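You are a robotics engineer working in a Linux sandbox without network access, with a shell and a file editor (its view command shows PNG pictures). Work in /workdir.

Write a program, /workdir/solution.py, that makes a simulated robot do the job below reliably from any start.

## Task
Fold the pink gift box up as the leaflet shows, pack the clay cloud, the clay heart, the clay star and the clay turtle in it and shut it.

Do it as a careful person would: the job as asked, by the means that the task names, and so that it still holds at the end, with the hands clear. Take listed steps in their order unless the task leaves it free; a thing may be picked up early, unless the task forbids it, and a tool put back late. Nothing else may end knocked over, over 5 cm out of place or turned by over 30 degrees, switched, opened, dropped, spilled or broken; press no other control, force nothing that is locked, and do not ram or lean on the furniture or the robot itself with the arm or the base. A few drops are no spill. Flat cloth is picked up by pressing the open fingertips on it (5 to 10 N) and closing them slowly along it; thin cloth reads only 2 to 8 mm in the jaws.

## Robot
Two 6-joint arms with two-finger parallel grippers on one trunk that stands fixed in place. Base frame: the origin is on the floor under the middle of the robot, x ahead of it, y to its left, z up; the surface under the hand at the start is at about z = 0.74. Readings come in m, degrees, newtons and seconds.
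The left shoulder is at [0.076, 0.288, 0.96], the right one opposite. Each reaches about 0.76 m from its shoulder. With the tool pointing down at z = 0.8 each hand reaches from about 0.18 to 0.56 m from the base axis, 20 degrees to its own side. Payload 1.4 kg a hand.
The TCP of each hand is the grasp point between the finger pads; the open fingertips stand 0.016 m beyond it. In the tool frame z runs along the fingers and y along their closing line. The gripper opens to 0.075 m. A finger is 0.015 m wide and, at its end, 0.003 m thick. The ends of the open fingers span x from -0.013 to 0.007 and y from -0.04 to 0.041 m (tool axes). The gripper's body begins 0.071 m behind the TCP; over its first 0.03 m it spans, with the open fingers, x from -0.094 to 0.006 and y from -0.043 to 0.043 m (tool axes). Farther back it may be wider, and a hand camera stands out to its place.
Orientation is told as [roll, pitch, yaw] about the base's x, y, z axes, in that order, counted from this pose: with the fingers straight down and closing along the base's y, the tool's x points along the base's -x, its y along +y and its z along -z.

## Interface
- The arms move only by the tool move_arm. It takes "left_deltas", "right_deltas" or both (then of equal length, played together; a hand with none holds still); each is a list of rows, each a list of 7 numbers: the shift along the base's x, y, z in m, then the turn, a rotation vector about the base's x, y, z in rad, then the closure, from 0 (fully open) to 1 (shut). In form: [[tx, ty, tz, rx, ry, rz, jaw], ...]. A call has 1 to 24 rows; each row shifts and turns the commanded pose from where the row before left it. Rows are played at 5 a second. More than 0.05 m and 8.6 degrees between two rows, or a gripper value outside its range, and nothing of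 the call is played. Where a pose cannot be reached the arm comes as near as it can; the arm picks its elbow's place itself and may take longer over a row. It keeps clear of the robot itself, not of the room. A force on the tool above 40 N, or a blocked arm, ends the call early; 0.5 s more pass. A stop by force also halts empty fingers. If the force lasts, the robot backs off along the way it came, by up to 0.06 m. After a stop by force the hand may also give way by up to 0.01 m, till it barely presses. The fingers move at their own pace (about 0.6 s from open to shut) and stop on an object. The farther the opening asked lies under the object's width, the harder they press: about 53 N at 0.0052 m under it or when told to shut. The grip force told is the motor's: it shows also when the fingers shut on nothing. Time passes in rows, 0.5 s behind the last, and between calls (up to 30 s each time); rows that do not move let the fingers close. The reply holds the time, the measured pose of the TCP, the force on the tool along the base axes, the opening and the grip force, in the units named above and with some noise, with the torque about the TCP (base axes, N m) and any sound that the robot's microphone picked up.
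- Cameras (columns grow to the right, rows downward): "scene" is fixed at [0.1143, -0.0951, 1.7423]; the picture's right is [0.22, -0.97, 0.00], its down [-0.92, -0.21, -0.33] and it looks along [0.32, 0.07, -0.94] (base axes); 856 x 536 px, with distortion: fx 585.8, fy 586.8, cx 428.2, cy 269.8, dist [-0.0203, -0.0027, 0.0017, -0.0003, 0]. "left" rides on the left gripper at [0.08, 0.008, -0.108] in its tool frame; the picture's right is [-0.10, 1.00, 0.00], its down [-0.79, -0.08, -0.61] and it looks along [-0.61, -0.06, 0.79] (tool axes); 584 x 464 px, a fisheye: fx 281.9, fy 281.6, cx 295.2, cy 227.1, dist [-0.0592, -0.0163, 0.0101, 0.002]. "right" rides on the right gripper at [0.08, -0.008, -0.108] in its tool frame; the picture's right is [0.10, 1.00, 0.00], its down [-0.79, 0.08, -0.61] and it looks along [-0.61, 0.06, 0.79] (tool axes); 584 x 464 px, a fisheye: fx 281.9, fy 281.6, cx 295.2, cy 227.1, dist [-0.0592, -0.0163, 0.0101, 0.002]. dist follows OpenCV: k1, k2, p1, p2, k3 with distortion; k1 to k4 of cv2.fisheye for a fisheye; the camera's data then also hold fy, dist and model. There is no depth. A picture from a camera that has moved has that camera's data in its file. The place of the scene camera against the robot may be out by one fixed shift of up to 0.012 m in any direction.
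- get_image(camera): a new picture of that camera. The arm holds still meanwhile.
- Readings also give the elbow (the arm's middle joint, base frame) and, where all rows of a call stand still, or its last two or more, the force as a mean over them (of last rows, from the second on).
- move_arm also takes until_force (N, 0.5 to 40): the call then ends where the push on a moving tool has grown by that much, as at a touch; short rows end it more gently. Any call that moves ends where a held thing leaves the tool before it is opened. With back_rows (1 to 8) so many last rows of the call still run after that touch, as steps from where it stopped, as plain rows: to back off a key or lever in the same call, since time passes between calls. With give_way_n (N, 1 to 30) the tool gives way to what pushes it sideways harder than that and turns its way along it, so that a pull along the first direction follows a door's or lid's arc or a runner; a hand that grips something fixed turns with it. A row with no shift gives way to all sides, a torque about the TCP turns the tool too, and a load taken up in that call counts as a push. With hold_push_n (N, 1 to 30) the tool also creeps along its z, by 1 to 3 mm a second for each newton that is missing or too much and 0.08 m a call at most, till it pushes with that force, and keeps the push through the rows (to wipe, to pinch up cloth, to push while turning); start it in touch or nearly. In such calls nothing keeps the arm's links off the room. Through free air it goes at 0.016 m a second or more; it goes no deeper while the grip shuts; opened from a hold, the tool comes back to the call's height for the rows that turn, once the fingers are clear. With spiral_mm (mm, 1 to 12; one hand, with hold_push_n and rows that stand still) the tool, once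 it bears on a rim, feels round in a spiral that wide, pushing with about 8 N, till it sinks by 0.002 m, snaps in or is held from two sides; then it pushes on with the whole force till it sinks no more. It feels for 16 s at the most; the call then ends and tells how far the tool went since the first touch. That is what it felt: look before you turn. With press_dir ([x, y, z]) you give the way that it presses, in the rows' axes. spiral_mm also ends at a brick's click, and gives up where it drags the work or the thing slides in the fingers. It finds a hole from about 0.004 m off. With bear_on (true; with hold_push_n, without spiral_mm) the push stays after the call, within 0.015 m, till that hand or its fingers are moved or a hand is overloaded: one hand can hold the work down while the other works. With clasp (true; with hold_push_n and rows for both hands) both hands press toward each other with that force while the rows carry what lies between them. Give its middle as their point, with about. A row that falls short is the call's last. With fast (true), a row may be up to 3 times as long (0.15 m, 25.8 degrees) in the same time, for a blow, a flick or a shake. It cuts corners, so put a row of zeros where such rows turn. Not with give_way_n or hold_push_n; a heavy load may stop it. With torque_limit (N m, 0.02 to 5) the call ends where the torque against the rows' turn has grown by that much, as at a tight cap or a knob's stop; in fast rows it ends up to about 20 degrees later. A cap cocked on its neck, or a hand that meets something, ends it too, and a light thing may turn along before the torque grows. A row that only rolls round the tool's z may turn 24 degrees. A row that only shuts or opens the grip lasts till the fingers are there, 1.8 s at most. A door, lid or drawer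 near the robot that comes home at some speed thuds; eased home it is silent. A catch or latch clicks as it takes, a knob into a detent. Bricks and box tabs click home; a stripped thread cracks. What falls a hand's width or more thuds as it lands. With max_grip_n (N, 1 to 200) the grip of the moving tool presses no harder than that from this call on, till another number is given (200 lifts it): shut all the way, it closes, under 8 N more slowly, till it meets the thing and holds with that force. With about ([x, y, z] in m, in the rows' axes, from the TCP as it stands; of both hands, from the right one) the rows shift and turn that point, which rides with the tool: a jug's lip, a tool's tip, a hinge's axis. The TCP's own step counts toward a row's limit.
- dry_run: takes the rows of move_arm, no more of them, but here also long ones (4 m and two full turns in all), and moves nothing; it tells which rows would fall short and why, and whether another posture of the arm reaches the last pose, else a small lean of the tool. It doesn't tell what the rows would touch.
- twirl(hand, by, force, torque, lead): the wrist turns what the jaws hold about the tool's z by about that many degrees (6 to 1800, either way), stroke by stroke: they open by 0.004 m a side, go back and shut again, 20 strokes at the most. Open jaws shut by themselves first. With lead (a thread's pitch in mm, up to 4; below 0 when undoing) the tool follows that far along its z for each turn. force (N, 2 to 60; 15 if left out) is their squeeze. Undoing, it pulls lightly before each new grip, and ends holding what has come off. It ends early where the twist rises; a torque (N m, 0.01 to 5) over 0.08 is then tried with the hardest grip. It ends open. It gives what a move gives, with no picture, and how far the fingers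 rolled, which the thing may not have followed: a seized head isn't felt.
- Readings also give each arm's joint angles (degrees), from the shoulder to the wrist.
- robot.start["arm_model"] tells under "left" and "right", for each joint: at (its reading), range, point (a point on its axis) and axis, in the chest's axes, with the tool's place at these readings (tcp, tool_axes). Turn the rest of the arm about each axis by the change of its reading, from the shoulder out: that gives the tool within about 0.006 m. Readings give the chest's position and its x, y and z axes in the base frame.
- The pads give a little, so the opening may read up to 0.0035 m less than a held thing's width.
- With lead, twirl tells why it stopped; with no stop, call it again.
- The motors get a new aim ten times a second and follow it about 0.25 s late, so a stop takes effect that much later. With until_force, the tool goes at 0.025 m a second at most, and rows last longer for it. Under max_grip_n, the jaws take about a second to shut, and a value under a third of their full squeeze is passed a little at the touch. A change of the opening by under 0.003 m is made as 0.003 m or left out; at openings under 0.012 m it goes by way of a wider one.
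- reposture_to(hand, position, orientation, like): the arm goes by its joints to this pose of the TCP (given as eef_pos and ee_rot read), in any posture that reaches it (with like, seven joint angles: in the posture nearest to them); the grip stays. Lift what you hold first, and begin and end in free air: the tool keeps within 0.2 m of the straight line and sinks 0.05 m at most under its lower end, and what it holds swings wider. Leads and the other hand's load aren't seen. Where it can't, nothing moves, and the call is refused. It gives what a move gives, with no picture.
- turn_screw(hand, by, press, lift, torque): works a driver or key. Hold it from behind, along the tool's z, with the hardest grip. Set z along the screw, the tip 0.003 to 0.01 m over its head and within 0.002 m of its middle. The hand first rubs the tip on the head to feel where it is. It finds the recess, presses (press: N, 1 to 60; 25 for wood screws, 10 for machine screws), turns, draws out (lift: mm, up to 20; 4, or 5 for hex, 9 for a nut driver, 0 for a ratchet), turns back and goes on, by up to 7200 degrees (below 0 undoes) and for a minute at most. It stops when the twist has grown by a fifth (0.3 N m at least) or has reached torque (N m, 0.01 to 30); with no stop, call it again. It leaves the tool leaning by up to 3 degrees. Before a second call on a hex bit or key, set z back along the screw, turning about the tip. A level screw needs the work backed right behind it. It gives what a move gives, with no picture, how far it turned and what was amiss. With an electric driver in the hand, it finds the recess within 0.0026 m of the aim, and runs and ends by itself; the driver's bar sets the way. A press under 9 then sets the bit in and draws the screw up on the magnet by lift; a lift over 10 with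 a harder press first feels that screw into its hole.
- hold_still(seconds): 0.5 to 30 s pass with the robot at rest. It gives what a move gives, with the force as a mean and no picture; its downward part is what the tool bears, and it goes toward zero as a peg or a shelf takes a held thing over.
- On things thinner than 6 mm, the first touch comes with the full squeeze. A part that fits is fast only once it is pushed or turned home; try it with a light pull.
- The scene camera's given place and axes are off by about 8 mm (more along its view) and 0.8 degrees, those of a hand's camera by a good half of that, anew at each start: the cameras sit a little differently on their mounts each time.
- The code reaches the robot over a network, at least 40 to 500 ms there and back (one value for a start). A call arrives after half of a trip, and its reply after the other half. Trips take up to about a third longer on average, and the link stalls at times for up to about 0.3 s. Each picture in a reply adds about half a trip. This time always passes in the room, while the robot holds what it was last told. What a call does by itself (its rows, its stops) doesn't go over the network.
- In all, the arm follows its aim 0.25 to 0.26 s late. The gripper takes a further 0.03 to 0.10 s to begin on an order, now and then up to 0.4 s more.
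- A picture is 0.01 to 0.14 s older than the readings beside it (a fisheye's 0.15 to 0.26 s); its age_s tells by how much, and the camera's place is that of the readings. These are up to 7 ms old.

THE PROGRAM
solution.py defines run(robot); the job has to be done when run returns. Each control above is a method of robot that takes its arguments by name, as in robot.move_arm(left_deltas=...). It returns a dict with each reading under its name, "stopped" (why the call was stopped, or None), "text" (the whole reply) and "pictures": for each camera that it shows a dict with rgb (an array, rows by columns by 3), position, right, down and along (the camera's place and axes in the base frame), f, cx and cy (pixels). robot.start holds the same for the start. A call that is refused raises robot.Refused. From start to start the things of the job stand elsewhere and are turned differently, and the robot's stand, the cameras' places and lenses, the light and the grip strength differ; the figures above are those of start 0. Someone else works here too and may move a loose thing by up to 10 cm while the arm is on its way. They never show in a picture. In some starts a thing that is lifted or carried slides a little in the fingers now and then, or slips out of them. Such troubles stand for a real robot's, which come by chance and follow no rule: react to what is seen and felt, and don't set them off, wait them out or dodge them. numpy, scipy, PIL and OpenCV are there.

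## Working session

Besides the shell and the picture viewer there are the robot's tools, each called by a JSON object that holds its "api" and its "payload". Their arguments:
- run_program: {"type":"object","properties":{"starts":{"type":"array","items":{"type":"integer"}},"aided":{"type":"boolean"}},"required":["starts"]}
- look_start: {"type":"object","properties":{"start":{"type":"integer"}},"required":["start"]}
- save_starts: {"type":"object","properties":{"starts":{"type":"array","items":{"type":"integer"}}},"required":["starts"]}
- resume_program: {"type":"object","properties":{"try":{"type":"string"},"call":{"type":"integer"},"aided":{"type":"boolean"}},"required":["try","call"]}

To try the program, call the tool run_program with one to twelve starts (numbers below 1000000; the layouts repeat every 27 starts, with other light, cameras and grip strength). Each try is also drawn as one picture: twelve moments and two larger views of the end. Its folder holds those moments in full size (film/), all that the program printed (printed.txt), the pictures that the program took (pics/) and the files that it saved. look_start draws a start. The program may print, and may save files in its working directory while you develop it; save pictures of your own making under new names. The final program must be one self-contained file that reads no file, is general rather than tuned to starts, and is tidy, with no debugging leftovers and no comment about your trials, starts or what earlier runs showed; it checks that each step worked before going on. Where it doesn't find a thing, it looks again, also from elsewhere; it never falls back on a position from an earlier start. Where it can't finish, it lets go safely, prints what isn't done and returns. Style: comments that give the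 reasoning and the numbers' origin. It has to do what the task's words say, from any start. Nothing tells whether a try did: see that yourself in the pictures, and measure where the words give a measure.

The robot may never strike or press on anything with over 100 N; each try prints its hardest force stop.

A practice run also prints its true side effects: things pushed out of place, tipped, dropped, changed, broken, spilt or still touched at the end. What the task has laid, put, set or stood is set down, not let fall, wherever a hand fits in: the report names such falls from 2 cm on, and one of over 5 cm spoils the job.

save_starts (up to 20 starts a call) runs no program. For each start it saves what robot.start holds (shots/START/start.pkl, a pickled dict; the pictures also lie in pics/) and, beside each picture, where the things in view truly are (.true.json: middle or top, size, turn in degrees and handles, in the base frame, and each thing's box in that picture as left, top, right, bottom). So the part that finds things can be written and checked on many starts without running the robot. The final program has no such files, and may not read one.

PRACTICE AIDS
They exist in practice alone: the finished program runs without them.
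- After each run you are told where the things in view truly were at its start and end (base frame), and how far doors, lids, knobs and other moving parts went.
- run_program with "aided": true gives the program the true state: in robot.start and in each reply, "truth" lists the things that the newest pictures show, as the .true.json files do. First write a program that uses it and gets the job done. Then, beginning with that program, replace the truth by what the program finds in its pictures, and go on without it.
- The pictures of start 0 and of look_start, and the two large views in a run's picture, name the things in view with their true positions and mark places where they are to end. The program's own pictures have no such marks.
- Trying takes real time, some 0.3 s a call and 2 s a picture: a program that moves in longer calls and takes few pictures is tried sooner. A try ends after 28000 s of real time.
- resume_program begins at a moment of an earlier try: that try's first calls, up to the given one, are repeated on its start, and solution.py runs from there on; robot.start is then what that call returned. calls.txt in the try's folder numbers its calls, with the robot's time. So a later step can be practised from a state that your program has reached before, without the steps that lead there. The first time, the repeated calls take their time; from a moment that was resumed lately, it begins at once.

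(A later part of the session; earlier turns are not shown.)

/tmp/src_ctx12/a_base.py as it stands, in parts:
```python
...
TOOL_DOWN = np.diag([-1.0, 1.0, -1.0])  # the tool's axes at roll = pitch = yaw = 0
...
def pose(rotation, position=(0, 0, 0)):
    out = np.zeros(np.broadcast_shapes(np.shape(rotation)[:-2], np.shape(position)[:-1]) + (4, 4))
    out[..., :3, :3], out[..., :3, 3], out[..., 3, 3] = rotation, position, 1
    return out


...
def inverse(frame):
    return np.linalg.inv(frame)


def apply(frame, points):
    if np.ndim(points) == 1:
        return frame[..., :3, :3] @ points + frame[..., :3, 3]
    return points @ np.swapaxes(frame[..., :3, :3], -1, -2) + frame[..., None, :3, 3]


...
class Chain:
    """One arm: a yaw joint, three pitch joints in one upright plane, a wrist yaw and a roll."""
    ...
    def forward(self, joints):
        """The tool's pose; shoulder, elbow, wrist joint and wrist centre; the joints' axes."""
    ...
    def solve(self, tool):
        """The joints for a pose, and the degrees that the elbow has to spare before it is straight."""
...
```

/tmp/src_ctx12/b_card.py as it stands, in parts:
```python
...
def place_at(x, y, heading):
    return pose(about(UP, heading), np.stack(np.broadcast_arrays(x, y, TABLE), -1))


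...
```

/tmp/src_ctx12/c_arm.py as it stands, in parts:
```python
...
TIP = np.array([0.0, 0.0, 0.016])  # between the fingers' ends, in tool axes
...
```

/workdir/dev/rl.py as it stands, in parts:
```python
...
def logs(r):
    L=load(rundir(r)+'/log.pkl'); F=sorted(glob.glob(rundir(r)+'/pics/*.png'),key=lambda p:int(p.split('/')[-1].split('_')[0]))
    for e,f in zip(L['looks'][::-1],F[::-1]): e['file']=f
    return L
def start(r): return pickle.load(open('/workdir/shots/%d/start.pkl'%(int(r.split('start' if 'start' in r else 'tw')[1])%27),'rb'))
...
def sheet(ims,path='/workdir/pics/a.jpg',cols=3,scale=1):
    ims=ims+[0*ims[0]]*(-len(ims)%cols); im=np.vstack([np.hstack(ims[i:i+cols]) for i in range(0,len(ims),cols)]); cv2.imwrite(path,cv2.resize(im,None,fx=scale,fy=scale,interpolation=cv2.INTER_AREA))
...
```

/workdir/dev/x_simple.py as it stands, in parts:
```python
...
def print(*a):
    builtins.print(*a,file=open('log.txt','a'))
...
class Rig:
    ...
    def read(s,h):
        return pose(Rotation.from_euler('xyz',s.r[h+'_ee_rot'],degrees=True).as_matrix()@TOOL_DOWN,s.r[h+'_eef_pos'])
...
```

{"api": "resume_program", "payload": {"try": "046_start5", "call": 199, "aided": true}}

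```text
start 5: the program ran to its end; ended at 946 s after 320 calls; force stops 0; side effects: none; picture: runs/048_start5/film.png
truly, at the start (base frame, m): pink gift box middle [0.371, 0.045, 0.741], turned -103.0 degrees; clay cloud middle [0.484, 0.327, 0.749], turned 79.0 degrees; pink gift box inside top [0.373, 0.045, 0.743], turned -103.0 degrees; clay heart middle [0.391, 0.229, 0.749], turned -161.0 degrees; clay star middle [0.471, -0.209, 0.749], turned 44.0 degrees; clay turtle middle [0.549, -0.179, 0.749], turned 47.0 degrees; pink gift box right side middle [0.347, -0.054, 0.741], turned to -0.0 degrees (shut 90.0, open 0.0); pink gift box left side middle [0.394, 0.144, 0.741], turned to -0.0 degrees (shut 90.0, open 0.0); pink gift box left front ear middle [0.29, 0.169, 0.741], turned to -0.0 degrees (shut 90.0, open 0.0); pink gift box right front ear middle [0.243, -0.029, 0.741], turned to -0.0 degrees (shut 90.0, open 0.0); pink gift box right back ear middle [0.451, -0.079, 0.741], turned to 0.0 degrees (shut 90.0, open 0.0); pink gift box front wall middle [0.267, 0.07, 0.741], turned to -0.0 degrees (shut 90.0, open 0.0); pink gift box wall top middle [0.238, 0.076, 0.741], turned to -0.0 degrees (shut 90.0, open 0.0); pink gift box left back ear middle [0.498, 0.12, 0.741], turned to 0.0 degrees (shut 90.0, open 0.0); pink gift box inner wall middle [0.211, 0.083, 0.741], turned to 0.0 degrees (shut 90.0, open 0.0); pink gift box back wall middle [0.475, 0.02, 0.741], turned to -0.0 degrees (shut 90.0, open 0.0)
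truly, at the end (base frame, m): pink gift box middle [0.462, -0.017, 0.741], turned -145.0 degrees; clay cloud middle [0.484, 0.327, 0.749], turned 79.0 degrees; pink gift box inside top [0.463, -0.019, 0.743], turned -145.0 degrees; clay heart middle [0.26, 0.414, 0.749], turned -84.0 degrees; clay star middle [0.417, 0.413, 0.749], turned -78.0 degrees; clay turtle middle [0.342, 0.403, 0.749], turned 30.0 degrees; pink gift box inner wall middle [0.394, 0.081, 0.787], turned to 70.5 degrees (shut 90.0, open 0.0); pink gift box wall top middle [0.387, 0.091, 0.763], turned to 31.4 degrees (shut 90.0, open 0.0); pink gift box right lid wing middle [0.508, -0.244, 0.748], turned to 1.2 degrees (shut 90.0, open 0.0); pink gift box right side middle [0.397, -0.062, 0.767], turned to 84.1 degrees (shut 90.0, open 0.0); pink gift box right back ear middle [0.469, -0.116, 0.77], turned to 76.7 degrees (shut 90.0, open 0.0); pink gift box front wall middle [0.402, 0.069, 0.751], turned to 21.5 degrees (shut 90.0, open 0.0); pink gift box left front ear middle [0.456, 0.079, 0.77], turned to 82.2 degrees (shut 90.0, open 0.0); pink gift box right front ear middle [0.374, 0.021, 0.77], turned to 82.6 degrees (shut 90.0, open 0.0); pink gift box back wall middle [0.524, -0.105, 0.743], turned to 3.7 degrees (shut 90.0, open 0.0); pink gift box lid middle [0.582, -0.189, 0.747], turned to -1.9 degrees (shut 90.0, open 0.0)
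truly, parts that move: pink gift box right side turns from 90 (shut) to 0 (open) degrees: -0 at the start, -0 to 142 on the way, 84.1 at the end; pink gift box left side turns from 90 (shut) to 0 (open) degrees: -0 at the start, -0.4 to 142.7 on the way, 84.7 at the end; pink gift box left front ear turns from 90 (shut) to 0 (open) degrees: -0 at the start, -13.5 to 139.5 on the way, 82.2 at the end; pink gift box right front ear turns from 90 (shut) to 0 (open) degrees: -0 at the start, -11.9 to 140.1 on the way, 82.6 at the end; pink gift box right back ear turns from 90 (shut) to 0 (open) degrees: 0 at the start, -12.2 to 151.4 on the way, 76.7 at the end; pink gift box front wall turns from 90 (shut) to 0 (open) degrees: -0 at the start, -0 to 92.8 on the way, 21.5 at the end; pink gift box wall top turns from 90 (shut) to 0 (open) degrees: -0 at the start, -0 to 58.4 on the way, 31.4 at the end; pink gift box left back ear turns from 90 (shut) to 0 (open) degrees: 0 at the start, -13.8 to 152.3 on the way, 89.8 at the end
Trouble in rolling the front over: the tabs have not clicked
Trouble in rolling the front over: the inner wall is not rolled in
DEV STOP before folding 1 ears
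```

```bash
cd /workdir; cat runs/048_start5/log.txt
```

```text
resumed ('046_start5', 199)
  state [  0.372   0.045 -13.232] ls=84 rs=22
STEP 199 t=0 raising the right side
   plan right side right [ 0.37  0.04 -3.23] score 0.94 ('left side', 0) 3.2s
   look 205 r ok 83/10 [ 0 -2  1] 
   peek 207 clamp [ 1 -1  1] tilt 1 ls=84 rs=21
   plan  right [ 0.37 -0.03 16.7 ] score 0.51 None 0.1s
   peek 218 dwell [ 5 -8  1] tilt 0 rs=142 rfe=-12 rbe=-12 ls=84
  state [ 0.375 -0.035 16.699] ls=83 rs=84
STEP 219 t=424 folding 4 ears
   plan left front ear left [ 0.43 -0.09 36.7 ] score 0.88 ('right side', 0) 4.7s
   plan left back ear left [ 0.37 -0.03 16.7 ] score 0.85 ('right side', 0.15) 5.9s
   plan right front ear right [  0.43  -0.01 -33.3 ] score 0.70 ('left side', 0.15) 3.9s
   plan right back ear right [  0.39   0.01 -13.3 ] score 0.74 ('left side', 0.15) 5.8s
   look 229 l ok 73/2 [ 6 -3 -1] 
   peek 231 clamp [ 6 -3 -1] tilt 1 rs=83 ls=84
   peek 236 dwell [ 5 -2 -1] tilt 1 lfe=140 rs=84 ls=81
   look 242 l ok 159/4 [ 2 -5  1] 
  state [ 0.428 -0.103 38.21 ] ls=82 lfe=85 rs=84
STEP 242 t=469 folding 3 ears
   plan left back ear left [ 0.43 -0.1  38.21] score 0.85 ('right side', 0.15) 6.8s
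   plan right front ear right [  0.45  -0.06 -41.79] score 0.66 ('left side', 0.15) 6.1s
   plan right back ear right [  0.43  -0.06 -21.79] score 0.70 ('left side', 0.15) 8.7s
   look 252 r ok 170/8 [ 1 -4  0] 
   peek 254 clamp [ 1 -4  0] tilt 0 rs=83 lfe=82 ls=82
   look 259 l ok 100/2 [ 1 -3  0] 
   peek 262 clamp [ 1 -3  0] tilt 0 rs=84 ls=82 lfe=82
   peek 267 dwell [ 2 -2  0] tilt 0 lbe=152 rs=83 ls=83 lfe=82
   look 273 l ok 211/1 [6 1 0] 
  state [ 0.432 -0.098 37.303] ls=82 lfe=81 lbe=89 rs=86
STEP 273 t=526 folding 2 ears
   plan right front ear right [  0.43  -0.08 -42.7 ] score 0.66 ('left side', 0.15) 7.5s
   plan right back ear right [  0.41  -0.04 -22.7 ] score 0.69 ('left side', 0.15) 7.1s
   look 282 l ok 120/11 [5 0 0] rs=83+4
   peek 287 clamp [5 0 0] tilt 0 ls=83 lfe=82 lbe=90 rs=83
   look 293 r ok 102/5 [4 0 0] rs=83+4
   peek 296 clamp [4 0 0] tilt 0 ls=82 lfe=82 back=3 lbe=90 rs=83
   peek 301 dwell [ 4  0 -1] tilt 0 rbe=151 ls=82 rs=87 lfe=82 lbe=90
   look 307 r ok 227/5 [ 6 -2  0] 
  state [  0.411  -0.038 -23.523] ls=83 lfe=82 lbe=90 rs=83 rbe=89
STEP 307 t=588 folding 1 ears
   plan right front ear right [  0.45  -0.04 -43.52] score 0.91 ('left side', 0) 6.6s
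   look 315 r ok 69/1 [5 4 1] 
   peek 317 clamp [5 4 1] tilt 1 ls=82 lfe=82 rs=84 lbe=90 rbe=90
   peek 322 dwell [4 3 2] tilt 1 rfe=140 ls=83 rs=82 lfe=82 lbe=90 rbe=90
   look 328 r ok 182/0 [4 0 0] 
  state [  0.45   -0.033 -43.284] ls=84 lfe=83 lbe=90 rs=82 rfe=85 rbe=89
STEP 328 t=633 raising the front
   plan front left [  0.43  -0.01 -43.28] score 0.51 ('right side', 0.15) 6.4s
   look 336 r BAD 129/23 x4 [4 0 0] 
   GUARD
   refit 130/22
   peek 339 clamp [ 3 -1  0] tilt 0 rs=83 rfe=83 rbe=90 lfe=82 ls=82 lbe=90
   look 345 l ok 114/14 [1 0 0] 
   peek 348 clamp [ 5  5 -1] tilt 12 rs=75 lfe=82 rfe=83 rbe=89 ls=82 back=6 lbe=90
   peek 352 dwell [8 3 1] tilt 1 lfe=87 rs=84 rfe=87 front=77 ls=81 rbe=89 back=4 lbe=90
   look 358 l ok 140/5 [5 1 0] 
  state [  0.428  -0.016 -43.857] front=40 ls=82 lfe=82 lbe=90 rs=83 rfe=82 rbe=90
STEP 358 t=687 rolling the front over
   plan  left [  0.45  -0.02 -53.86] score 0.71 (None, 0.08) 39.0s
   look 367 r ok 180/1 [2 0 0] 
   look 371 l BAD 132/25 x4 [2 0 0] 
   GUARD
   refit 131/24
   !! 406 {'stopped': 'stopped in row 2 (left hand): the held thing left the tool; the commanded pose is now the measured one'}
   !! 409 {'stopped': 'stopped in row 2 (left hand): the held thing left the tool; the commanded pose is now the measured one'}
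   look 417 l BAD 64/31 x4 [  8 -10   0] inner=73+17 rim=32+58 front=61+27
   GUARD
   refit 77/1
Trouble in rolling the front over: the tabs have not clicked
   at 426 [('front', 1759)]
   look 434 s ok 65/8 x19 [ 4 -4  0] rbe=77+13
   look 437 l ok 185/0 [ 4 -4  0] rim=32-4 rbe=77+13
   look 441 r ok 231/4 [ 5 -2  0] rbe=77+13
  state [  0.446  -0.001 -54.51 ] front=42 rim=32 inner=71 ls=85 lfe=85 lbe=90 rs=83 rfe=85 rbe=89
STEP 442 t=820 rolling the front over
   plan  left [  0.47  -0.02 -54.51] score 0.52 (None, 0.08) 15.6s
   look 446 l ok 126/5 [ 5 -2  0] rbe=77+12
   peek 448 clamp [ 5 -2  0] tilt 0 ls=85 lbe=90 lfe=82 back=4 inner=71 front=42 rbe=77 rim=32 rs=83 rfe=83
   look 457 r ok 163/2 [4 1 1] rbe=77+12
   look 461 l ok 98/5 [ 4 -1  1] rbe=77+12
Trouble in rolling the front over: the inner wall is not rolled in
   at 500 [('front', 1746)]
   look 511 s BAD 51/13 x76 [2 1 1] rbe=77+12 front=22+26
   GUARD
   refit 48/15
   look 514 l ok 178/1 [ 4 -2  0] 
   look 518 r ok 228/2 [ 5 -1  0] 
  state [  0.467  -0.018 -55.086] front=22 rim=31 inner=70 back=4 ls=85 lfe=82 lbe=89 rs=84 rfe=83 rbe=77
STEP 519 t=946 folding 1 ears
DEV STOP before folding 1 ears
```

```bash
cd /workdir; cat /tmp/q2.py; cat dev/rl.py; python /tmp/q2.py 048_start5 368 427 left; ls runs/048_start5/film runs/048_start5/pics | head -80
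```

```text
exec(open('/workdir/dev/rl.py').read())
r=sys.argv[1]; a,b=int(sys.argv[2]),int(sys.argv[3])
for hand in sys.argv[4:]:
    print(hand); moves(r,a,b,hand)
# helpers for real-run logs
import pickle,sys,time,types,glob
for f in sorted(glob.glob('/workdir/src/[a-g]_*.py')): exec(compile(open(f).read(),f,'exec'))
np.set_printoptions(suppress=True,linewidth=200,precision=2)
class Loader(pickle.Unpickler):
    def persistent_load(s,n): return globals()[n]
def load(p): return Loader(open(p,'rb')).load()
def rundir(r): return r if r.startswith('/') else '/workdir/runs/'+r
def logs(r):
    L=load(rundir(r)+'/log.pkl'); F=sorted(glob.glob(rundir(r)+'/pics/*.png'),key=lambda p:int(p.split('/')[-1].split('_')[0]))
    for e,f in zip(L['looks'][::-1],F[::-1]): e['file']=f
    return L
def start(r): return pickle.load(open('/workdir/shots/%d/start.pkl'%(int(r.split('start' if 'start' in r else 'tw')[1])%27),'rb'))
def job(r,n=None):
    ns=sorted(int(p.split('job')[-1][:-4]) for p in glob.glob(rundir(r)+'/job*.pkl')); n=max(k for k in ns if n is None or k<=n)
    return load(rundir(r)+'/job%d.pkl'%n)
def pic(S,r,e):
    for a in S.arms: a.joints,a.goal,a.offsets,mount,a.opening,a.wanted_opening=e['arms'][a.name]
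    p=dict(e['pic'])
    if 'rgb' not in p: p['rgb']=cv2.imread(e['file'])[...,::-1].copy()
    P=Picture(p,{'left':S.left,'right':S.right}.get(e['cam']),np.vstack([a.balls() for a in S.arms if a.name!=e['cam']])); P.entry=e; return P
def draw(S,p,state=None,tag=''):
    state=S.state if state is None else state
    im=p.rgb[...,::-1].copy(); e=Edges(S.card_of(state),S.camera(p,state)[0],p)
    if len(e.panels):
        m=e.find(np.full(len(e.panels),2.5))
        for c,f,x in zip(e.centres,e.free,m): cv2.circle(im,tuple((c*16).astype(int)),18,((0,200,0) if f else (255,128,0)) if abs(x)<2.5 else (0,0,255),-1,cv2.LINE_AA,4)
    im=cv2.resize(im,(584,464)); cv2.putText(im,'%d %s'%(p.entry['n'],tag),(4,18),0,.6,(0,255,255),2); return im
def sheet(ims,path='/workdir/pics/a.jpg',cols=3,scale=1):
    ims=ims+[0*ims[0]]*(-len(ims)%cols); im=np.vstack([np.hstack(ims[i:i+cols]) for i in range(0,len(ims),cols)]); cv2.imwrite(path,cv2.resize(im,None,fx=scale,fy=scale,interpolation=cv2.INTER_AREA))
def show(r,ns,scale=.8,cols=3):
    L=logs(r); ims=[]
    for e in L['looks']:
        if e['n'] in ns:
            S=job(r,max(e['n'],60)) if not r.startswith('/') else Job(types.SimpleNamespace(start=start(r))); p=pic(S,r,e)
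            for a in S.arms: a.mount=e['arms'][a.name][3]
            ims.append(draw(S,p,e.get('post',S.state)))
    sheet(ims,scale=scale,cols=cols)
def moves(r,a,b,hand):
    for m in logs(r)['moves']:
        if a<=m['n']<=b:
            R=m['r']; T,F,pt,op,off=m['aim'][hand]; q=np.radians(R[hand+'_joint angles'] if hand+'_joint angles' in R else R[hand+'_joints'])[Chain.REAL]
            ch=Chain(start(r)['arm_model'][hand],np.array(start(r)['chest position'])); tool=pose(Rotation.from_euler('xyz',R[hand+'_ee_rot'],degrees=True).as_matrix()@TOOL_DOWN,R[hand+'_eef_pos']); tool=ch.forward(ch.solve(tool)[0]+off)[0]
            print(m['n'],'/'.join(m['by'][-2:]),'tip',((apply(tool,TIP)-[0,0,TABLE])*1e3).round(),'off',((apply(tool,TIP)-apply(T,TIP))*1e3).round(),'z',tool[:3,2],'q',np.degrees(q).round(),'F',F.round(),R[hand+'_contact_force'],'op %.1f'%(R[hand+'_opening']*1e3),'g',R[hand+'_gripper_force'])
left
368 front/press tip [250. 323. 209.] off [ 0.  3. -1.] z [ 0.09  0.01 -1.  ] q [ -7. -13. 118.  70.  91.  -3.] F [0. 0. 0.] [1.1, -1.0, -1.3] op 30.1 g 0.1
369 hover/travel tip [341. 160.  31.] off [-1.  1.  0.] z [ 0.3  -0.4  -0.87] q [ 10.  18. 143.  -3.  70.  45.] F [0. 0. 0.] [-1.3, 0.8, 1.8] op 23.0 g 0.1
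370 g/wait tip [340. 160.  31.] off [-1.  1.  0.] z [ 0.3  -0.4  -0.87] q [ 10.  18. 143.  -3.  70.  45.] F [0. 0. 0.] [-0.2, -0.5, 2.9] op 23.0 g 0.1
372 front/steer tip [366. 126.  31.] off [-1.  1. -2.] z [ 0.3  -0.4  -0.87] q [ 16.  23. 136.  -2.  73.  50.] F [0. 0. 0.] [-2.9, 1.9, 0.4] op 23.0 g 0.1
373 front/steer tip [367. 125.  32.] off [ 0.  0. -1.] z [ 0.29 -0.4  -0.87] q [ 16.  23. 135.  -1.  73.  51.] F [-0.  0.  1.] [-1.5, 1.5, 0.4] op 23.0 g 0.1
374 front/steer tip [370. 119.  50.] off [-2.  2. -1.] z [ 0.23 -0.32 -0.92] q [ 18.  21. 127.  13.  77.  52.] F [-0.  0.  1.] [-0.5, 0.1, -1.1] op 34.9 g 0.0
375 front/steer tip [372. 116.  52.] off [-0. -0.  1.] z [ 0.24 -0.33 -0.91] q [ 19.  21. 127.  13.  77.  52.] F [ 0. -0.  1.] [-0.5, 0.1, -1.1] op 34.9 g 0.1
376 front/steer tip [379. 107.  64.] off [-2.  1.  0.] z [ 0.19 -0.26 -0.95] q [ 21.  23. 119.  23.  80.  53.] F [ 0. -0.  1.] [-2.9, 1.9, 0.6] op 40.6 g 0.1
377 front/steer tip [380. 106.  64.] off [-0. -0.  1.] z [ 0.19 -0.26 -0.95] q [ 21.  23. 118.  23.  80.  54.] F [ 0. -1.  0.] [-2.5, 1.6, 0.9] op 40.6 g 0.0
378 front/steer tip [389.  95.  71.] off [-0.  0. -0.] z [ 0.15 -0.21 -0.97] q [ 24.  26. 110.  31.  83.  55.] F [ 0. -1.  0.] [-2.3, 2.8, -0.9] op 40.6 g 0.1
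379 front/steer tip [396.  86.  75.] off [-1.  2. -0.] z [ 0.12 -0.16 -0.98] q [ 25.  30. 103.  38.  85.  56.] F [ 0. -1.  0.] [-5.6, 2.7, 1.7] op 40.6 g 0.1
380 front/steer tip [396.  85.  74.] off [-1.  1. -1.] z [ 0.12 -0.16 -0.98] q [ 25.  30. 102.  38.  85.  57.] F [ 0. -1. -0.] [-5.3, 2.9, 1.1] op 40.6 g 0.1
381 front/steer tip [402.  76.  76.] off [-3.  3. -4.] z [ 0.12 -0.15 -0.98] q [26. 32. 99. 40. 86. 58.] F [ 0. -1. -0.] [-3.7, 2.5, -0.4] op 34.4 g 0.1
382 front/steer tip [404.  73.  79.] off [-0. -0. -1.] z [ 0.13 -0.16 -0.98] q [26. 32. 99. 40. 86. 58.] F [ 0. -1.  1.] [-3.2, 3.1, 0.4] op 34.4 g 0.0
383 front/steer tip [407.  70.  77.] off [-1.  0.  2.] z [ 0.15 -0.2  -0.97] q [ 26.  31. 101.  36.  84.  58.] F [ 0. -1.  1.] [-0.2, 1.1, 1.2] op 43.8 g 0.0
384 front/steer tip [407.  69.  76.] off [-0. -0.  2.] z [ 0.15 -0.2  -0.97] q [ 26.  31. 101.  36.  84.  58.] F [ 1. -1. -0.] [-0.5, 0.6, 3.1] op 44.0 g 0.1
385 front/steer tip [410.  65.  71.] off [-1. -1.  5.] z [ 0.17 -0.24 -0.96] q [ 26.  31. 103.  31.  82.  58.] F [ 1. -1. -0.] [-0.8, 2.0, 4.7] op 49.9 g 0.1
386 front/steer tip [411.  65.  70.] off [ 1. -1.  3.] z [ 0.18 -0.25 -0.95] q [ 26.  31. 104.  30.  82.  58.] F [ 1. -2. -2.] [-2.8, 1.5, 4.1] op 50.1 g 0.0
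387 front/steer tip [411.  64.  69.] off [ 1. -2.  3.] z [ 0.18 -0.25 -0.95] q [ 26.  31. 104.  30.  82.  58.] F [ 1. -2. -3.] [-2.0, 0.2, 4.3] op 50.1 g 0.0
388 front/steer tip [417.  58.  61.] off [ 3. -3.  2.] z [ 0.2  -0.28 -0.94] q [ 26.  32. 105.  26.  81.  58.] F [ 2. -2. -3.] [-0.4, 1.0, 4.3] op 50.1 g 0.1
389 front/steer tip [417.  59.  59.] off [ 3. -3.  1.] z [ 0.21 -0.28 -0.94] q [ 26.  32. 106.  25.  81.  58.] F [ 1. -2. -3.] [0.0, 0.9, 4.2] op 50.2 g 0.1
390 front/steer tip [417.  58.  59.] off [ 3. -3.  1.] z [ 0.21 -0.28 -0.94] q [ 26.  32. 106.  24.  81.  58.] F [ 1. -1. -3.] [1.4, -0.7, 5.0] op 50.2 g 0.1
391 front/steer tip [420.  55.  55.] off [ 3. -2.  6.] z [ 0.23 -0.32 -0.92] q [ 25.  32. 108.  20.  79.  58.] F [ 1. -1. -3.] [-0.2, -0.7, 4.8] op 44.3 g 0.4
392 front/steer tip [419.  54.  54.] off [ 2. -3.  5.] z [ 0.23 -0.32 -0.92] q [ 25.  32. 108.  19.  79.  58.] F [ 1. -1. -4.] [-0.2, 0.8, 5.8] op 44.3 g 0.3
393 front/steer tip [419.  54.  54.] off [ 2. -3.  4.] z [ 0.23 -0.32 -0.92] q [ 25.  32. 108.  19.  79.  58.] F [ 1. -2. -5.] [-1.6, 1.9, 6.7] op 44.3 g 0.8
394 front/steer tip [421.  50.  53.] off [ 1. -3.  9.] z [ 0.21 -0.3  -0.93] q [ 26.  34. 105.  23.  80.  59.] F [ 1. -2. -6.] [-5.1, 4.4, 8.9] op 37.6 g 0.1
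395 front/steer tip [422.  50.  51.] off [ 2. -3.  8.] z [ 0.21 -0.3  -0.93] q [ 26.  34. 105.  23.  80.  59.] F [ 2. -2. -7.] [-4.6, 5.5, 10.5] op 37.6 g 0.2
396 front/steer tip [422.  50.  51.] off [ 2. -3.  7.] z [ 0.21 -0.3  -0.93] q [ 26.  35. 105.  23.  80.  59.] F [ 2. -2. -7.] [-3.9, 5.6, 10.1] op 37.6 g 0.0
397 front/steer tip [423.  49.  49.] off [ 2. -4. 12.] z [ 0.19 -0.29 -0.94] q [ 26.  36. 103.  25.  80.  59.] F [ 2. -2. -7.] [-5.3, 5.1, 12.5] op 34.6 g 0.1
398 front/steer tip [423.  49.  49.] off [ 2. -4. 11.] z [ 0.19 -0.29 -0.94] q [ 26.  36. 103.  25.  81.  59.] F [ 2. -2. -7.] [-5.3, 5.5, 12.1] op 34.6 g 0.0
399 front/steer tip [423.  49.  48.] off [ 2. -4. 11.] z [ 0.19 -0.28 -0.94] q [ 26.  36. 103.  25.  81.  59.] F [ 2. -2. -7.] [-4.7, 5.1, 11.2] op 34.6 g 0.1
400 front/steer tip [423.  48.  49.] off [ 3. -5. 17.] z [ 0.17 -0.26 -0.95] q [ 27.  37. 100.  28.  82.  59.] F [ 2. -2. -7.] [-5.8, 7.2, 14.5] op 31.4 g 0.0
401 front/steer tip [423.  48.  49.] off [ 3. -5. 16.] z [ 0.17 -0.26 -0.95] q [ 27.  37. 100.  28.  82.  59.] F [ 2. -2. -7.] [-4.7, 6.2, 13.8] op 31.4 g 0.0
402 front/steer tip [423.  48.  48.] off [ 3. -5. 16.] z [ 0.17 -0.26 -0.95] q [ 27.  37. 100.  28.  82.  59.] F [ 2. -2. -7.] [-5.2, 5.7, 14.4] op 31.4 g 0.0
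403 front/steer tip [422.  49.  47.] off [ 3. -5. 18.] z [ 0.12 -0.19 -0.97] q [28. 40. 94. 36. 84. 59.] F [ 2. -2. -7.] [-6.6, 5.9, 13.7] op 25.6 g 12.2
404 front/steer tip [422.  50.  47.] off [ 3. -5. 18.] z [ 0.12 -0.19 -0.98] q [28. 40. 93. 37. 84. 59.] F [ 2. -2. -8.] [-4.5, 6.3, 15.2] op 25.4 g 11.6
405 front/steer tip [422.  50.  47.] off [ 3. -5. 18.] z [ 0.12 -0.18 -0.98] q [28. 40. 93. 37. 84. 59.] F [ 1. -2. -8.] [-4.9, 5.5, 14.6] op 25.3 g 10.5
406 front/steer tip [418.  54.  40.] off [ 0. -3. 14.] z [ 0.06 -0.1  -0.99] q [29. 44. 87. 44. 87. 60.] F [ 1. -2. -8.] [-0.4, 0.8, -0.6] op 15.4 g 7.6
407 front/steer tip [418.  54.  37.] off [ 0. -2. 11.] z [ 0.06 -0.09 -0.99] q [29. 44. 88. 44. 88. 60.] F [ 1. -2. -8.] [-1.1, 1.9, 12.8] op 15.0 g 5.4
408 front/steer tip [419.  55.  24.] off [ 1. -2. -3.] z [ 0.07 -0.08 -0.99] q [29. 46. 88. 42. 89. 60.] F [ 1. -2. -8.] [-0.6, 1.1, 7.3] op 16.2 g 2.9
409 front/steer tip [418.  57.  21.] off [ 2. -2. -4.] z [ 0.01  0.   -1.  ] q [30. 50. 81. 50. 91. 61.] F [ 1. -1. -7.] [0.5, -0.3, -0.1] op 9.1 g 11.4
410 front/steer tip [419.  58.  20.] off [ 3. -1. -5.] z [ 0.01  0.   -1.  ] q [30. 50. 81. 50. 91. 61.] F [ 1. -1. -5.] [0.0, -0.8, 3.3] op 9.9 g 5.3
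411 front/steer tip [418.  59.  21.] off [ 2. -1. -5.] z [ 0.01  0.   -1.  ] q [30. 50. 81. 50. 91. 61.] F [ 0. -0. -4.] [1.4, -0.7, 0.2] op 9.9 g 4.8
412 _run_code/front tip [416.  59.  23.] off [ 0.  0. -3.] z [ 0.  0. -1.] q [30. 50. 80. 51. 91. 61.] F [0. 0. 4.] [-0.3, -0.1, -4.7] op 8.2 g 45.1
413 front/open_and_leave tip [416.  60.  22.] off [ 1.  1. -4.] z [ 0.01  0.01 -1.  ] q [30. 50. 80. 51. 92. 61.] F [0. 0. 0.] [-0.1, -0.6, 0.1] op 8.2 g 44.6
414 open_and_leave/jaws tip [416.  60.  22.] off [ 1.  1. -4.] z [ 0.    0.01 -1.  ] q [30. 50. 80. 51. 91. 61.] F [0. 0. 0.] [-0.6, 0.7, 1.8] op 30.2 g 1.0
415 front/open_and_leave tip [413.  64.  66.] off [-2.  4. -5.] z [-0.01  0.02 -1.  ] q [30. 46. 77. 59. 91. 60.] F [0. 0. 0.] [-3.1, 1.4, -1.5] op 30.2 g 0.0
416 g/wait tip [414.  63.  66.] off [-2.  4. -4.] z [-0.01  0.02 -1.  ] q [30. 46. 77. 59. 91. 60.] F [0. 0. 0.] [0.5, 0.6, -2.0] op 30.2 g 0.0
418 _run_code/front tip [413.  68.  66.] off [ 1.  0. -1.] z [ 0.01  0.   -1.  ] q [29. 43. 81. 56. 91. 60.] F [0. 0. 0.] [2.4, -2.6, -0.7] op 0.0 g 39.0
419 _run_code/front tip [415.  67.  51.] off [ 3. -1. -3.] z [ 0.02 -0.   -1.  ] q [29. 45. 82. 53. 91. 60.] F [  0.   0. -20.] [-1.3, -0.2, 21.6] op 0.0 g 38.6
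420 front/lift_off tip [412.  68.  77.] off [-1.  0. -2.] z [-0.01 -0.   -1.  ] q [29. 43. 79. 59. 90. 60.] F [0. 0. 0.] [-0.9, 1.0, -1.8] op 0.0 g 39.3
421 _run_code/front tip [412.  68.  70.] off [ 0. -1.  3.] z [ 0.   -0.01 -1.  ] q [29. 43. 80. 57. 90. 60.] F [0. 0. 0.] [0.8, -0.1, 1.0] op 0.0 g 38.7
422 front/settle tip [411.  69.  66.] off [-1.  1. -1.] z [-0. -0. -1.] q [29. 44. 80. 57. 91. 60.] F [0. 0. 0.] [-0.7, 0.6, 1.9] op 0.0 g 39.4
423 front/settle tip [411.  69.  66.] off [-1.  1. -1.] z [-0.  0. -1.] q [29. 44. 80. 57. 91. 60.] F [0. 0. 0.] [-1.7, 1.3, -0.1] op 0.0 g 38.8
424 front/settle tip [411.  69.  66.] off [-1.  1. -1.] z [-0.01  0.   -1.  ] q [29. 44. 80. 57. 91. 60.] F [0. 0. 0.] [-2.7, 1.6, -1.0] op 0.0 g 39.3
425 _run_code/front tip [414.  70.  43.] off [  2.   2. -11.] z [ 0.01  0.01 -1.  ] q [29. 46. 82. 53. 91. 60.] F [  0.   0. -20.] [1.4, -2.5, 18.5] op 0.0 g 38.5
426 front/lift_off tip [411.  69.  75.] off [-1.  1. -4.] z [-0.01  0.   -1.  ] q [29. 43. 79. 59. 91. 60.] F [0. 0. 0.] [0.4, -0.6, -1.4] op 0.0 g 38.8
427 withdraw/withdraw tip [413.  68.  74.] off [ 1. -1. -1.] z [-0. -0. -1.] q [29. 43. 79. 59. 90. 60.] F [0. 0. 0.] [1.2, -0.4, 0.5] op 0.0 g 38.8
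runs/048_start5/film:
00_64s.png
01_96s.png
02_130s.png
03_162s.png
04_204s.png
05_253s.png
06_335s.png
07_420s.png
08_521s.png
09_646s.png
10_804s.png
11_946s.png

runs/048_start5/pics:
246_right.json
246_right.png
248_right.json
248_right.png
261_right.json
261_right.png
273_left.json
273_left.png
275_left.json
275_left.png
280_left.json
280_left.png
287_left.json
287_left.png
297_right.json
297_right.png
299_right.json
299_right.png
305_left.json
305_left.png
308_left.json
308_left.png
313_left.json
313_left.png
320_left.json
320_left.png
329_left.json
329_left.png
335_left.json
335_left.png
341_right.json
341_right.png
344_right.json
344_right.png
350_right.json
350_right.png
356_right.json
356_right.png
364_right.json
364_right.png
366_right.json
366_right.png
372_right.json
372_right.png
378_right.json
378_right.png
387_right.json
387_right.png
390_right.json
390_right.png
396_left.json
396_left.png
399_left.json
399_left.png
403_left.json
403_left.png
410_left.json
410_left.png
419_right.json
419_right.png
424_left.json
424_left.png
471_left.json
471_left.png
489_scene.json
```

```bash
cd /workdir; cat >> dev/rl.py <<'EOF'
def fingers(r,a,b,hand,truth=True):
    """both fingertips in the box's true axes (mm)"""
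    L=logs(r); ch=Chain(start(r)['arm_model'][hand],np.array(start(r)['chest position']))
    for m in L['moves']:
        if a<=m['n']<=b:
            R=m['r']; T,F,pt,op,off=m['aim'][hand]; tool=pose(Rotation.from_euler('xyz',R[hand+'_ee_rot'],degrees=True).as_matrix()@TOOL_DOWN,R[hand+'_eef_pos']); tool=ch.forward(ch.solve(tool)[0]+off)[0]
            e=[e for e in L['looks'] if e['n']<=m['n'] and 'place' in e['truth']][-1]; B=inverse(place_at(*e['truth']['place']) if truth else m['card'][0]); o=R[hand+'_opening']
            f=lambda t,o: sorted([tuple((apply(B@t,TIP+[0,s*o/2,0])*1e3).round().astype(int).tolist()) for s in (1,-1)])
            print(m['n'],m['by'][-1],*f(tool,o),'aim',*f(T,op),'F',(B[:3,:3]@F).round(1),(-B[:3,:3]@R[hand+'_contact_force']).round(1),'op %.1f'%(o*1e3),'g',R[hand+'_gripper_force'])
EOF
cat > dev/q3.py <<'EOF'
exec(open('/workdir/dev/rl.py').read())
fingers(sys.argv[1],int(sys.argv[2]),int(sys.argv[3]),sys.argv[4])
EOF
cp /tmp/q2.py dev/q2.py; python dev/q3.py 048_start5 372 412 left;  python dev/q3.py 048_start5 462 500 left; python - <<'EOF'
exec(open('/workdir/dev/rl.py').read())
L=logs('048_start5')
ims=[cv2.resize(cv2.imread(e['file']),(584,464)) for e in L['looks'] if e['n'] in (371,417,437,441,461,514)]
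sheet(ims,cols=3,scale=.9)
EOF
```

```text
372 steer (-169, 21, 25) (-149, 21, 36) aim (-168, 21, 27) (-147, 21, 39) F [0. 0. 0.] [ 3.3  1.2 -0.4] op 23.0 g 0.1
373 steer (-168, 21, 26) (-148, 21, 38) aim (-168, 21, 27) (-147, 21, 39) F [-0.4 -0.   0.9] [ 2.1  0.3 -0.4] op 23.0 g 0.1
374 steer (-167, 20, 43) (-135, 20, 57) aim (-164, 21, 44) (-132, 21, 58) F [-0.4 -0.   0.9] [0.4 0.3 1.1] op 34.9 g 0.0
375 steer (-164, 20, 45) (-132, 20, 59) aim (-164, 21, 44) (-132, 21, 58) F [ 0.2 -0.1  0.6] [0.4 0.3 1.1] op 34.9 g 0.1
376 steer (-156, 20, 57) (-118, 20, 70) aim (-154, 21, 57) (-116, 21, 70) F [ 0.2 -0.1  0.6] [ 3.3  1.2 -0.6] op 40.6 g 0.1
377 steer (-154, 20, 58) (-116, 20, 71) aim (-154, 21, 57) (-116, 21, 70) F [ 0.7 -0.1  0. ] [ 2.8  1.  -0.9] op 40.6 g 0.0
378 steer (-140, 21, 66) (-101, 20, 76) aim (-139, 21, 66) (-101, 21, 76) F [ 0.7 -0.1  0. ] [3.6 0.2 0.9] op 40.6 g 0.1
379 steer (-129, 21, 71) (-89, 20, 79) aim (-127, 21, 71) (-87, 20, 79) F [ 0.7 -0.1  0. ] [ 5.5  2.8 -1.7] op 40.6 g 0.1
380 steer (-128, 21, 70) (-88, 20, 78) aim (-127, 21, 71) (-87, 20, 79) F [ 1.  -0.2 -0.2] [ 5.5  2.5 -1.1] op 40.6 g 0.1
381 steer (-115, 20, 73) (-81, 20, 80) aim (-111, 21, 77) (-76, 20, 84) F [ 1.  -0.2 -0.2] [4.2 1.5 0.4] op 34.4 g 0.1
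382 steer (-111, 20, 75) (-77, 20, 82) aim (-111, 21, 77) (-76, 20, 84) F [ 1.1 -0.2  0.6] [ 4.4  0.7 -0.4] op 34.4 g 0.0
383 steer (-111, 20, 71) (-69, 20, 82) aim (-110, 21, 69) (-68, 20, 80) F [ 1.1 -0.2  0.6] [ 1.  -0.5 -1.2] op 43.8 g 0.0
384 steer (-110, 20, 70) (-68, 20, 81) aim (-110, 21, 69) (-68, 20, 80) F [ 1.6 -0.2 -0.3] [ 0.8  0.  -3.1] op 44.0 g 0.1
385 steer (-108, 19, 64) (-60, 20, 79) aim (-109, 21, 59) (-61, 20, 74) F [ 1.6 -0.2 -0.3] [ 2.1 -0.6 -4.7] op 49.9 g 0.1
386 steer (-107, 20, 62) (-59, 20, 77) aim (-109, 21, 59) (-61, 20, 74) F [ 2.3 -0.1 -1.7] [ 2.9  1.3 -4.1] op 50.1 g 0.0
387 steer (-107, 20, 62) (-59, 20, 77) aim (-109, 21, 59) (-61, 20, 74) F [ 2.6 -0.1 -2.5] [ 1.4  1.5 -4.3] op 50.1 g 0.0
388 steer (-98, 21, 52) (-51, 21, 69) aim (-102, 21, 50) (-56, 20, 66) F [ 2.7 -0.1 -3.2] [ 1.  -0.3 -4.3] op 50.1 g 0.1
389 steer (-98, 22, 51) (-51, 22, 68) aim (-102, 21, 50) (-56, 20, 66) F [ 2.4 -0.1 -3.3] [ 0.7 -0.5 -4.2] op 50.2 g 0.1
390 steer (-98, 21, 50) (-51, 21, 68) aim (-102, 21, 50) (-56, 20, 66) F [ 1.8 -0.1 -3.1] [-1.4 -0.7 -5. ] op 50.2 g 0.1
391 steer (-90, 21, 47) (-50, 21, 64) aim (-94, 21, 41) (-52, 20, 58) F [ 1.1 -0.  -2.6] [-0.4  0.6 -4.8] op 44.3 g 0.4
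392 steer (-90, 21, 45) (-49, 20, 63) aim (-94, 21, 41) (-52, 20, 58) F [ 1.8 -0.1 -4.2] [ 0.8 -0.3 -5.8] op 44.3 g 0.3
393 steer (-90, 20, 45) (-49, 20, 63) aim (-94, 21, 41) (-52, 20, 58) F [ 2.1 -0.  -5.3] [ 2.5  0.1 -6.7] op 44.3 g 0.8
394 steer (-83, 20, 46) (-48, 20, 60) aim (-86, 20, 37) (-51, 20, 50) F [ 2.4  0.  -6.3] [ 6.6  1.4 -8.9] op 37.6 g 0.1
395 steer (-83, 20, 45) (-48, 20, 58) aim (-86, 20, 37) (-51, 20, 50) F [ 3.   0.  -7.4] [  7.2   0.4 -10.5] op 37.6 g 0.2
396 steer (-83, 20, 44) (-48, 20, 58) aim (-86, 20, 37) (-51, 20, 50) F [ 3.   0.  -7.4] [  6.8  -0.3 -10.1] op 37.6 g 0.0
397 steer (-80, 20, 43) (-47, 20, 55) aim (-84, 20, 32) (-52, 20, 43) F [ 3.   0.1 -7.4] [  7.3   1.2 -12.5] op 34.6 g 0.1
398 steer (-80, 20, 43) (-47, 20, 55) aim (-84, 20, 32) (-52, 20, 43) F [ 3.   0.  -7.4] [  7.6   0.9 -12.1] op 34.6 g 0.0
399 steer (-80, 20, 42) (-47, 20, 54) aim (-84, 20, 32) (-52, 20, 43) F [ 3.1  0.  -7.4] [  6.9   0.7 -11.2] op 34.6 g 0.1
400 steer (-77, 20, 44) (-47, 20, 54) aim (-83, 20, 28) (-54, 20, 36) F [ 3.   0.  -7.4] [  9.2   0.3 -14.5] op 31.4 g 0.0
401 steer (-77, 20, 44) (-47, 20, 53) aim (-83, 20, 28) (-54, 20, 36) F [ 2.9 -0.  -7.4] [  7.8   0.  -13.8] op 31.4 g 0.0
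402 steer (-77, 20, 43) (-47, 20, 53) aim (-83, 20, 28) (-54, 20, 36) F [ 2.9 -0.  -7.5] [  7.7   0.7 -14.4] op 31.4 g 0.0
403 steer (-77, 20, 44) (-52, 20, 50) aim (-82, 20, 26) (-59, 20, 31) F [ 2.8 -0.  -7.5] [  8.7   1.7 -13.7] op 25.6 g 12.2
404 steer (-77, 20, 44) (-52, 20, 50) aim (-82, 20, 26) (-59, 20, 31) F [ 2.6 -0.1 -7.6] [  7.7  -0.2 -15.2] op 25.4 g 11.6
405 steer (-77, 20, 44) (-52, 20, 49) aim (-82, 20, 26) (-59, 20, 31) F [ 2.5 -0.1 -7.6] [  7.3   0.6 -14.6] op 25.3 g 10.5
406 steer (-78, 19, 39) (-63, 19, 41) aim (-81, 20, 26) (-64, 20, 27) F [ 2.4 -0.1 -7.6] [ 0.9 -0.2  0.6] op 15.4 g 7.6
407 steer (-78, 19, 36) (-63, 19, 38) aim (-81, 20, 26) (-64, 20, 27) F [ 2.3 -0.1 -7.7] [  2.2  -0.3 -12.8] op 15.0 g 5.4
408 steer (-79, 20, 23) (-63, 20, 24) aim (-81, 20, 26) (-64, 20, 27) F [ 2.2 -0.1 -7.7] [ 1.2 -0.2 -7.3] op 16.2 g 2.9
409 steer (-78, 21, 21) (-68, 21, 21) aim (-81, 20, 26) (-71, 20, 26) F [ 1.7  0.1 -6.7] [-0.5 -0.2  0.1] op 9.1 g 11.4
410 steer (-78, 23, 20) (-69, 23, 20) aim (-81, 20, 26) (-71, 20, 26) F [ 1.1  0.1 -5.2] [-0.6  0.5 -3.3] op 9.9 g 5.3
411 steer (-79, 22, 21) (-69, 22, 21) aim (-81, 20, 26) (-71, 20, 26) F [ 0.5  0.  -3.6] [-1.4 -0.7 -0.2] op 9.9 g 4.8
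412 front (-80, 21, 23) (-72, 21, 23) aim (-76, 20, 26) (-76, 20, 26) F [0. 0. 4.] [0.1 0.3 4.7] op 8.2 g 45.1
462 steer (-165, 9, 28) (-145, 9, 40) aim (-169, 7, 28) (-148, 7, 40) F [0. 0. 0.] [ 1.1 -0.4 -0.4] op 23.0 g 0.0
463 steer (-167, 8, 28) (-147, 9, 39) aim (-169, 7, 28) (-148, 7, 40) F [-2.  -0.4  2.4] [-2.5 -1.4  1.7] op 23.0 g 0.0
464 steer (-167, 8, 32) (-147, 8, 43) aim (-169, 7, 28) (-148, 7, 40) F [-3.4 -0.7  4.3] [-1.5 -1.9  0.6] op 23.0 g 0.1
465 steer (-170, 5, 44) (-137, 5, 58) aim (-164, 7, 46) (-133, 7, 60) F [-2.4 -0.6  2.5] [0.3 0.3 1.3] op 35.0 g 0.0
466 steer (-165, 7, 47) (-133, 7, 61) aim (-164, 7, 46) (-133, 7, 60) F [-1.1 -0.3  1.3] [1.1 0.7 0.1] op 35.0 g 0.0
467 steer (-157, 6, 59) (-118, 7, 72) aim (-154, 7, 58) (-116, 7, 72) F [-1.1 -0.3  1.3] [ 2.3  0.3 -0.4] op 41.0 g 0.1
468 steer (-155, 8, 59) (-116, 8, 72) aim (-154, 7, 58) (-116, 7, 72) F [-0.3 -0.2  0.3] [ 3.3  2.1 -0.5] op 41.0 g 0.0
469 steer (-141, 6, 68) (-101, 7, 78) aim (-140, 7, 67) (-101, 8, 78) F [-0.3 -0.2  0.3] [5.1 1.3 0. ] op 41.0 g 0.1
470 steer (-128, 7, 73) (-88, 7, 81) aim (-127, 7, 72) (-88, 8, 80) F [-0.3 -0.2  0.3] [3.6 0.9 0.7] op 41.0 g 0.0
471 steer (-112, 8, 79) (-77, 8, 86) aim (-111, 7, 78) (-77, 8, 85) F [-0.3 -0.2  0.3] [ 5.   0.7 -0.1] op 35.5 g 0.0
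472 steer (-112, 6, 69) (-70, 7, 79) aim (-111, 7, 70) (-68, 8, 81) F [-0.3 -0.2  0.3] [-0.2 -0.1 -1. ] op 43.5 g 0.0
473 steer (-112, 7, 69) (-70, 7, 79) aim (-111, 7, 70) (-68, 8, 81) F [-0.4 -0.1  0.7] [2.6 1.1 0.7] op 43.5 g 0.2
474 steer (-111, 8, 69) (-69, 8, 80) aim (-111, 7, 70) (-68, 8, 81) F [-0.5 -0.1  1.2] [-0.5 -0.7  1.2] op 43.5 g 0.0
475 steer (-110, 8, 61) (-62, 8, 75) aim (-109, 7, 61) (-61, 8, 75) F [-0.5 -0.1  1.2] [-2.7 -0.5  0.5] op 49.9 g 0.1
476 steer (-101, 10, 56) (-54, 11, 73) aim (-102, 8, 51) (-56, 8, 68) F [-0.5 -0.1  1.2] [ 0.5 -0.6 -2.3] op 49.9 g 0.1
477 steer (-100, 9, 54) (-54, 10, 72) aim (-102, 8, 51) (-56, 8, 68) F [ 0.2 -0.3 -0.3] [-1.  -0.9 -2.9] op 49.9 g 0.1
478 steer (-100, 8, 53) (-54, 9, 70) aim (-102, 8, 51) (-56, 8, 68) F [ 0.6 -0.3 -1.1] [ 1.3 -0.3 -1.6] op 49.9 g 0.0
479 steer (-103, 8, 45) (-62, 9, 61) aim (-95, 8, 42) (-53, 8, 59) F [ 0.6 -0.3 -1.4] [ 1.3  0.2 -8.6] op 44.2 g 0.5
480 steer (-103, 8, 45) (-61, 8, 60) aim (-95, 8, 42) (-53, 8, 59) F [ 3.3 -0.3 -4.3] [  6.   -0.8 -10.5] op 44.2 g 1.4
481 steer (-102, 7, 45) (-60, 8, 61) aim (-95, 8, 42) (-53, 8, 59) F [ 5.1 -0.2 -6.1] [  6.7  -1.1 -12.1] op 44.3 g 1.6
482 steer (-98, 8, 45) (-62, 8, 57) aim (-86, 8, 39) (-51, 8, 52) F [ 5.2 -0.  -6.1] [ 11.4   0.7 -12.6] op 37.9 g 1.4
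483 steer (-98, 8, 45) (-62, 8, 57) aim (-86, 8, 39) (-51, 8, 52) F [ 5.2  0.1 -6.1] [ 12.    1.6 -14.8] op 37.9 g 2.0
484 steer (-98, 8, 45) (-62, 8, 57) aim (-86, 8, 39) (-51, 8, 52) F [ 5.1  0.2 -6.1] [ 10.6   0.5 -15.8] op 37.9 g 2.0
485 steer (-98, 8, 45) (-64, 8, 55) aim (-85, 8, 33) (-52, 8, 44) F [ 5.1  0.3 -6.2] [ 13.6   2.9 -16.4] op 35.4 g 2.7
486 steer (-98, 8, 45) (-64, 8, 55) aim (-85, 8, 33) (-52, 8, 44) F [ 4.9  0.4 -6.3] [ 11.    1.2 -16.8] op 35.4 g 2.2
487 steer (-98, 8, 45) (-64, 8, 54) aim (-85, 8, 33) (-52, 8, 44) F [ 4.8  0.4 -6.4] [  9.5   0.3 -18.3] op 35.4 g 2.5
488 steer (-98, 8, 44) (-69, 8, 51) aim (-83, 8, 29) (-55, 8, 38) F [ 4.7  0.4 -6.4] [ 13.7   3.2 -18.9] op 30.2 g 2.9
489 steer (-98, 8, 44) (-69, 8, 51) aim (-83, 8, 29) (-55, 8, 38) F [ 4.5  0.4 -6.6] [ 12.    2.  -17.7] op 30.2 g 2.6
490 steer (-98, 8, 44) (-69, 8, 51) aim (-83, 8, 29) (-55, 8, 38) F [ 4.4  0.4 -6.6] [ 11.4   2.  -18.5] op 30.2 g 3.3
491 steer (-96, 8, 45) (-71, 8, 48) aim (-82, 8, 28) (-59, 8, 32) F [ 4.4  0.4 -6.7] [ 10.1   1.5 -17.2] op 25.4 g 10.1
492 steer (-96, 8, 45) (-71, 8, 48) aim (-82, 8, 28) (-59, 8, 32) F [ 4.1  0.4 -6.9] [  7.7  -0.2 -18.7] op 25.4 g 9.7
493 steer (-97, 8, 45) (-71, 8, 48) aim (-82, 8, 28) (-59, 8, 32) F [ 3.9  0.4 -6.9] [  6.5   0.2 -18.7] op 25.4 g 9.9
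494 steer (-94, 8, 44) (-75, 8, 45) aim (-81, 8, 27) (-64, 8, 29) F [ 3.9  0.4 -7. ] [ 11.2   2.5 -16.4] op 18.6 g 10.9
495 steer (-94, 8, 44) (-75, 8, 45) aim (-81, 8, 27) (-64, 8, 29) F [ 3.6  0.3 -7.1] [  7.7   0.9 -16.4] op 18.6 g 10.2
496 steer (-94, 8, 44) (-75, 8, 45) aim (-81, 8, 27) (-64, 8, 29) F [ 3.5  0.3 -7.2] [  6.2   0.9 -16.6] op 18.6 g 9.5
497 steer (-94, 7, 22) (-83, 7, 21) aim (-81, 8, 27) (-71, 8, 27) F [ 3.4  0.3 -7.2] [ 7.5  1.8 -4.3] op 10.1 g 5.2
498 steer (-58, 9, 25) (-48, 9, 26) aim (-81, 8, 27) (-71, 8, 27) F [ 4.2  0.2 -6.5] [ 1.  -0.2  0.6] op 9.1 g 0.0
499 steer (-70, 9, 24) (-61, 10, 24) aim (-81, 8, 27) (-71, 8, 27) F [ 1.8  0.1 -4.3] [-3.7 -0.9  0.7] op 9.1 g 0.1
500 front (-68, 12, 36) (-68, 12, 36) aim (-76, 8, 27) (-76, 8, 27) F [0. 0. 4.] [0.4 0.6 1.9] op 0.0 g 39.9
```

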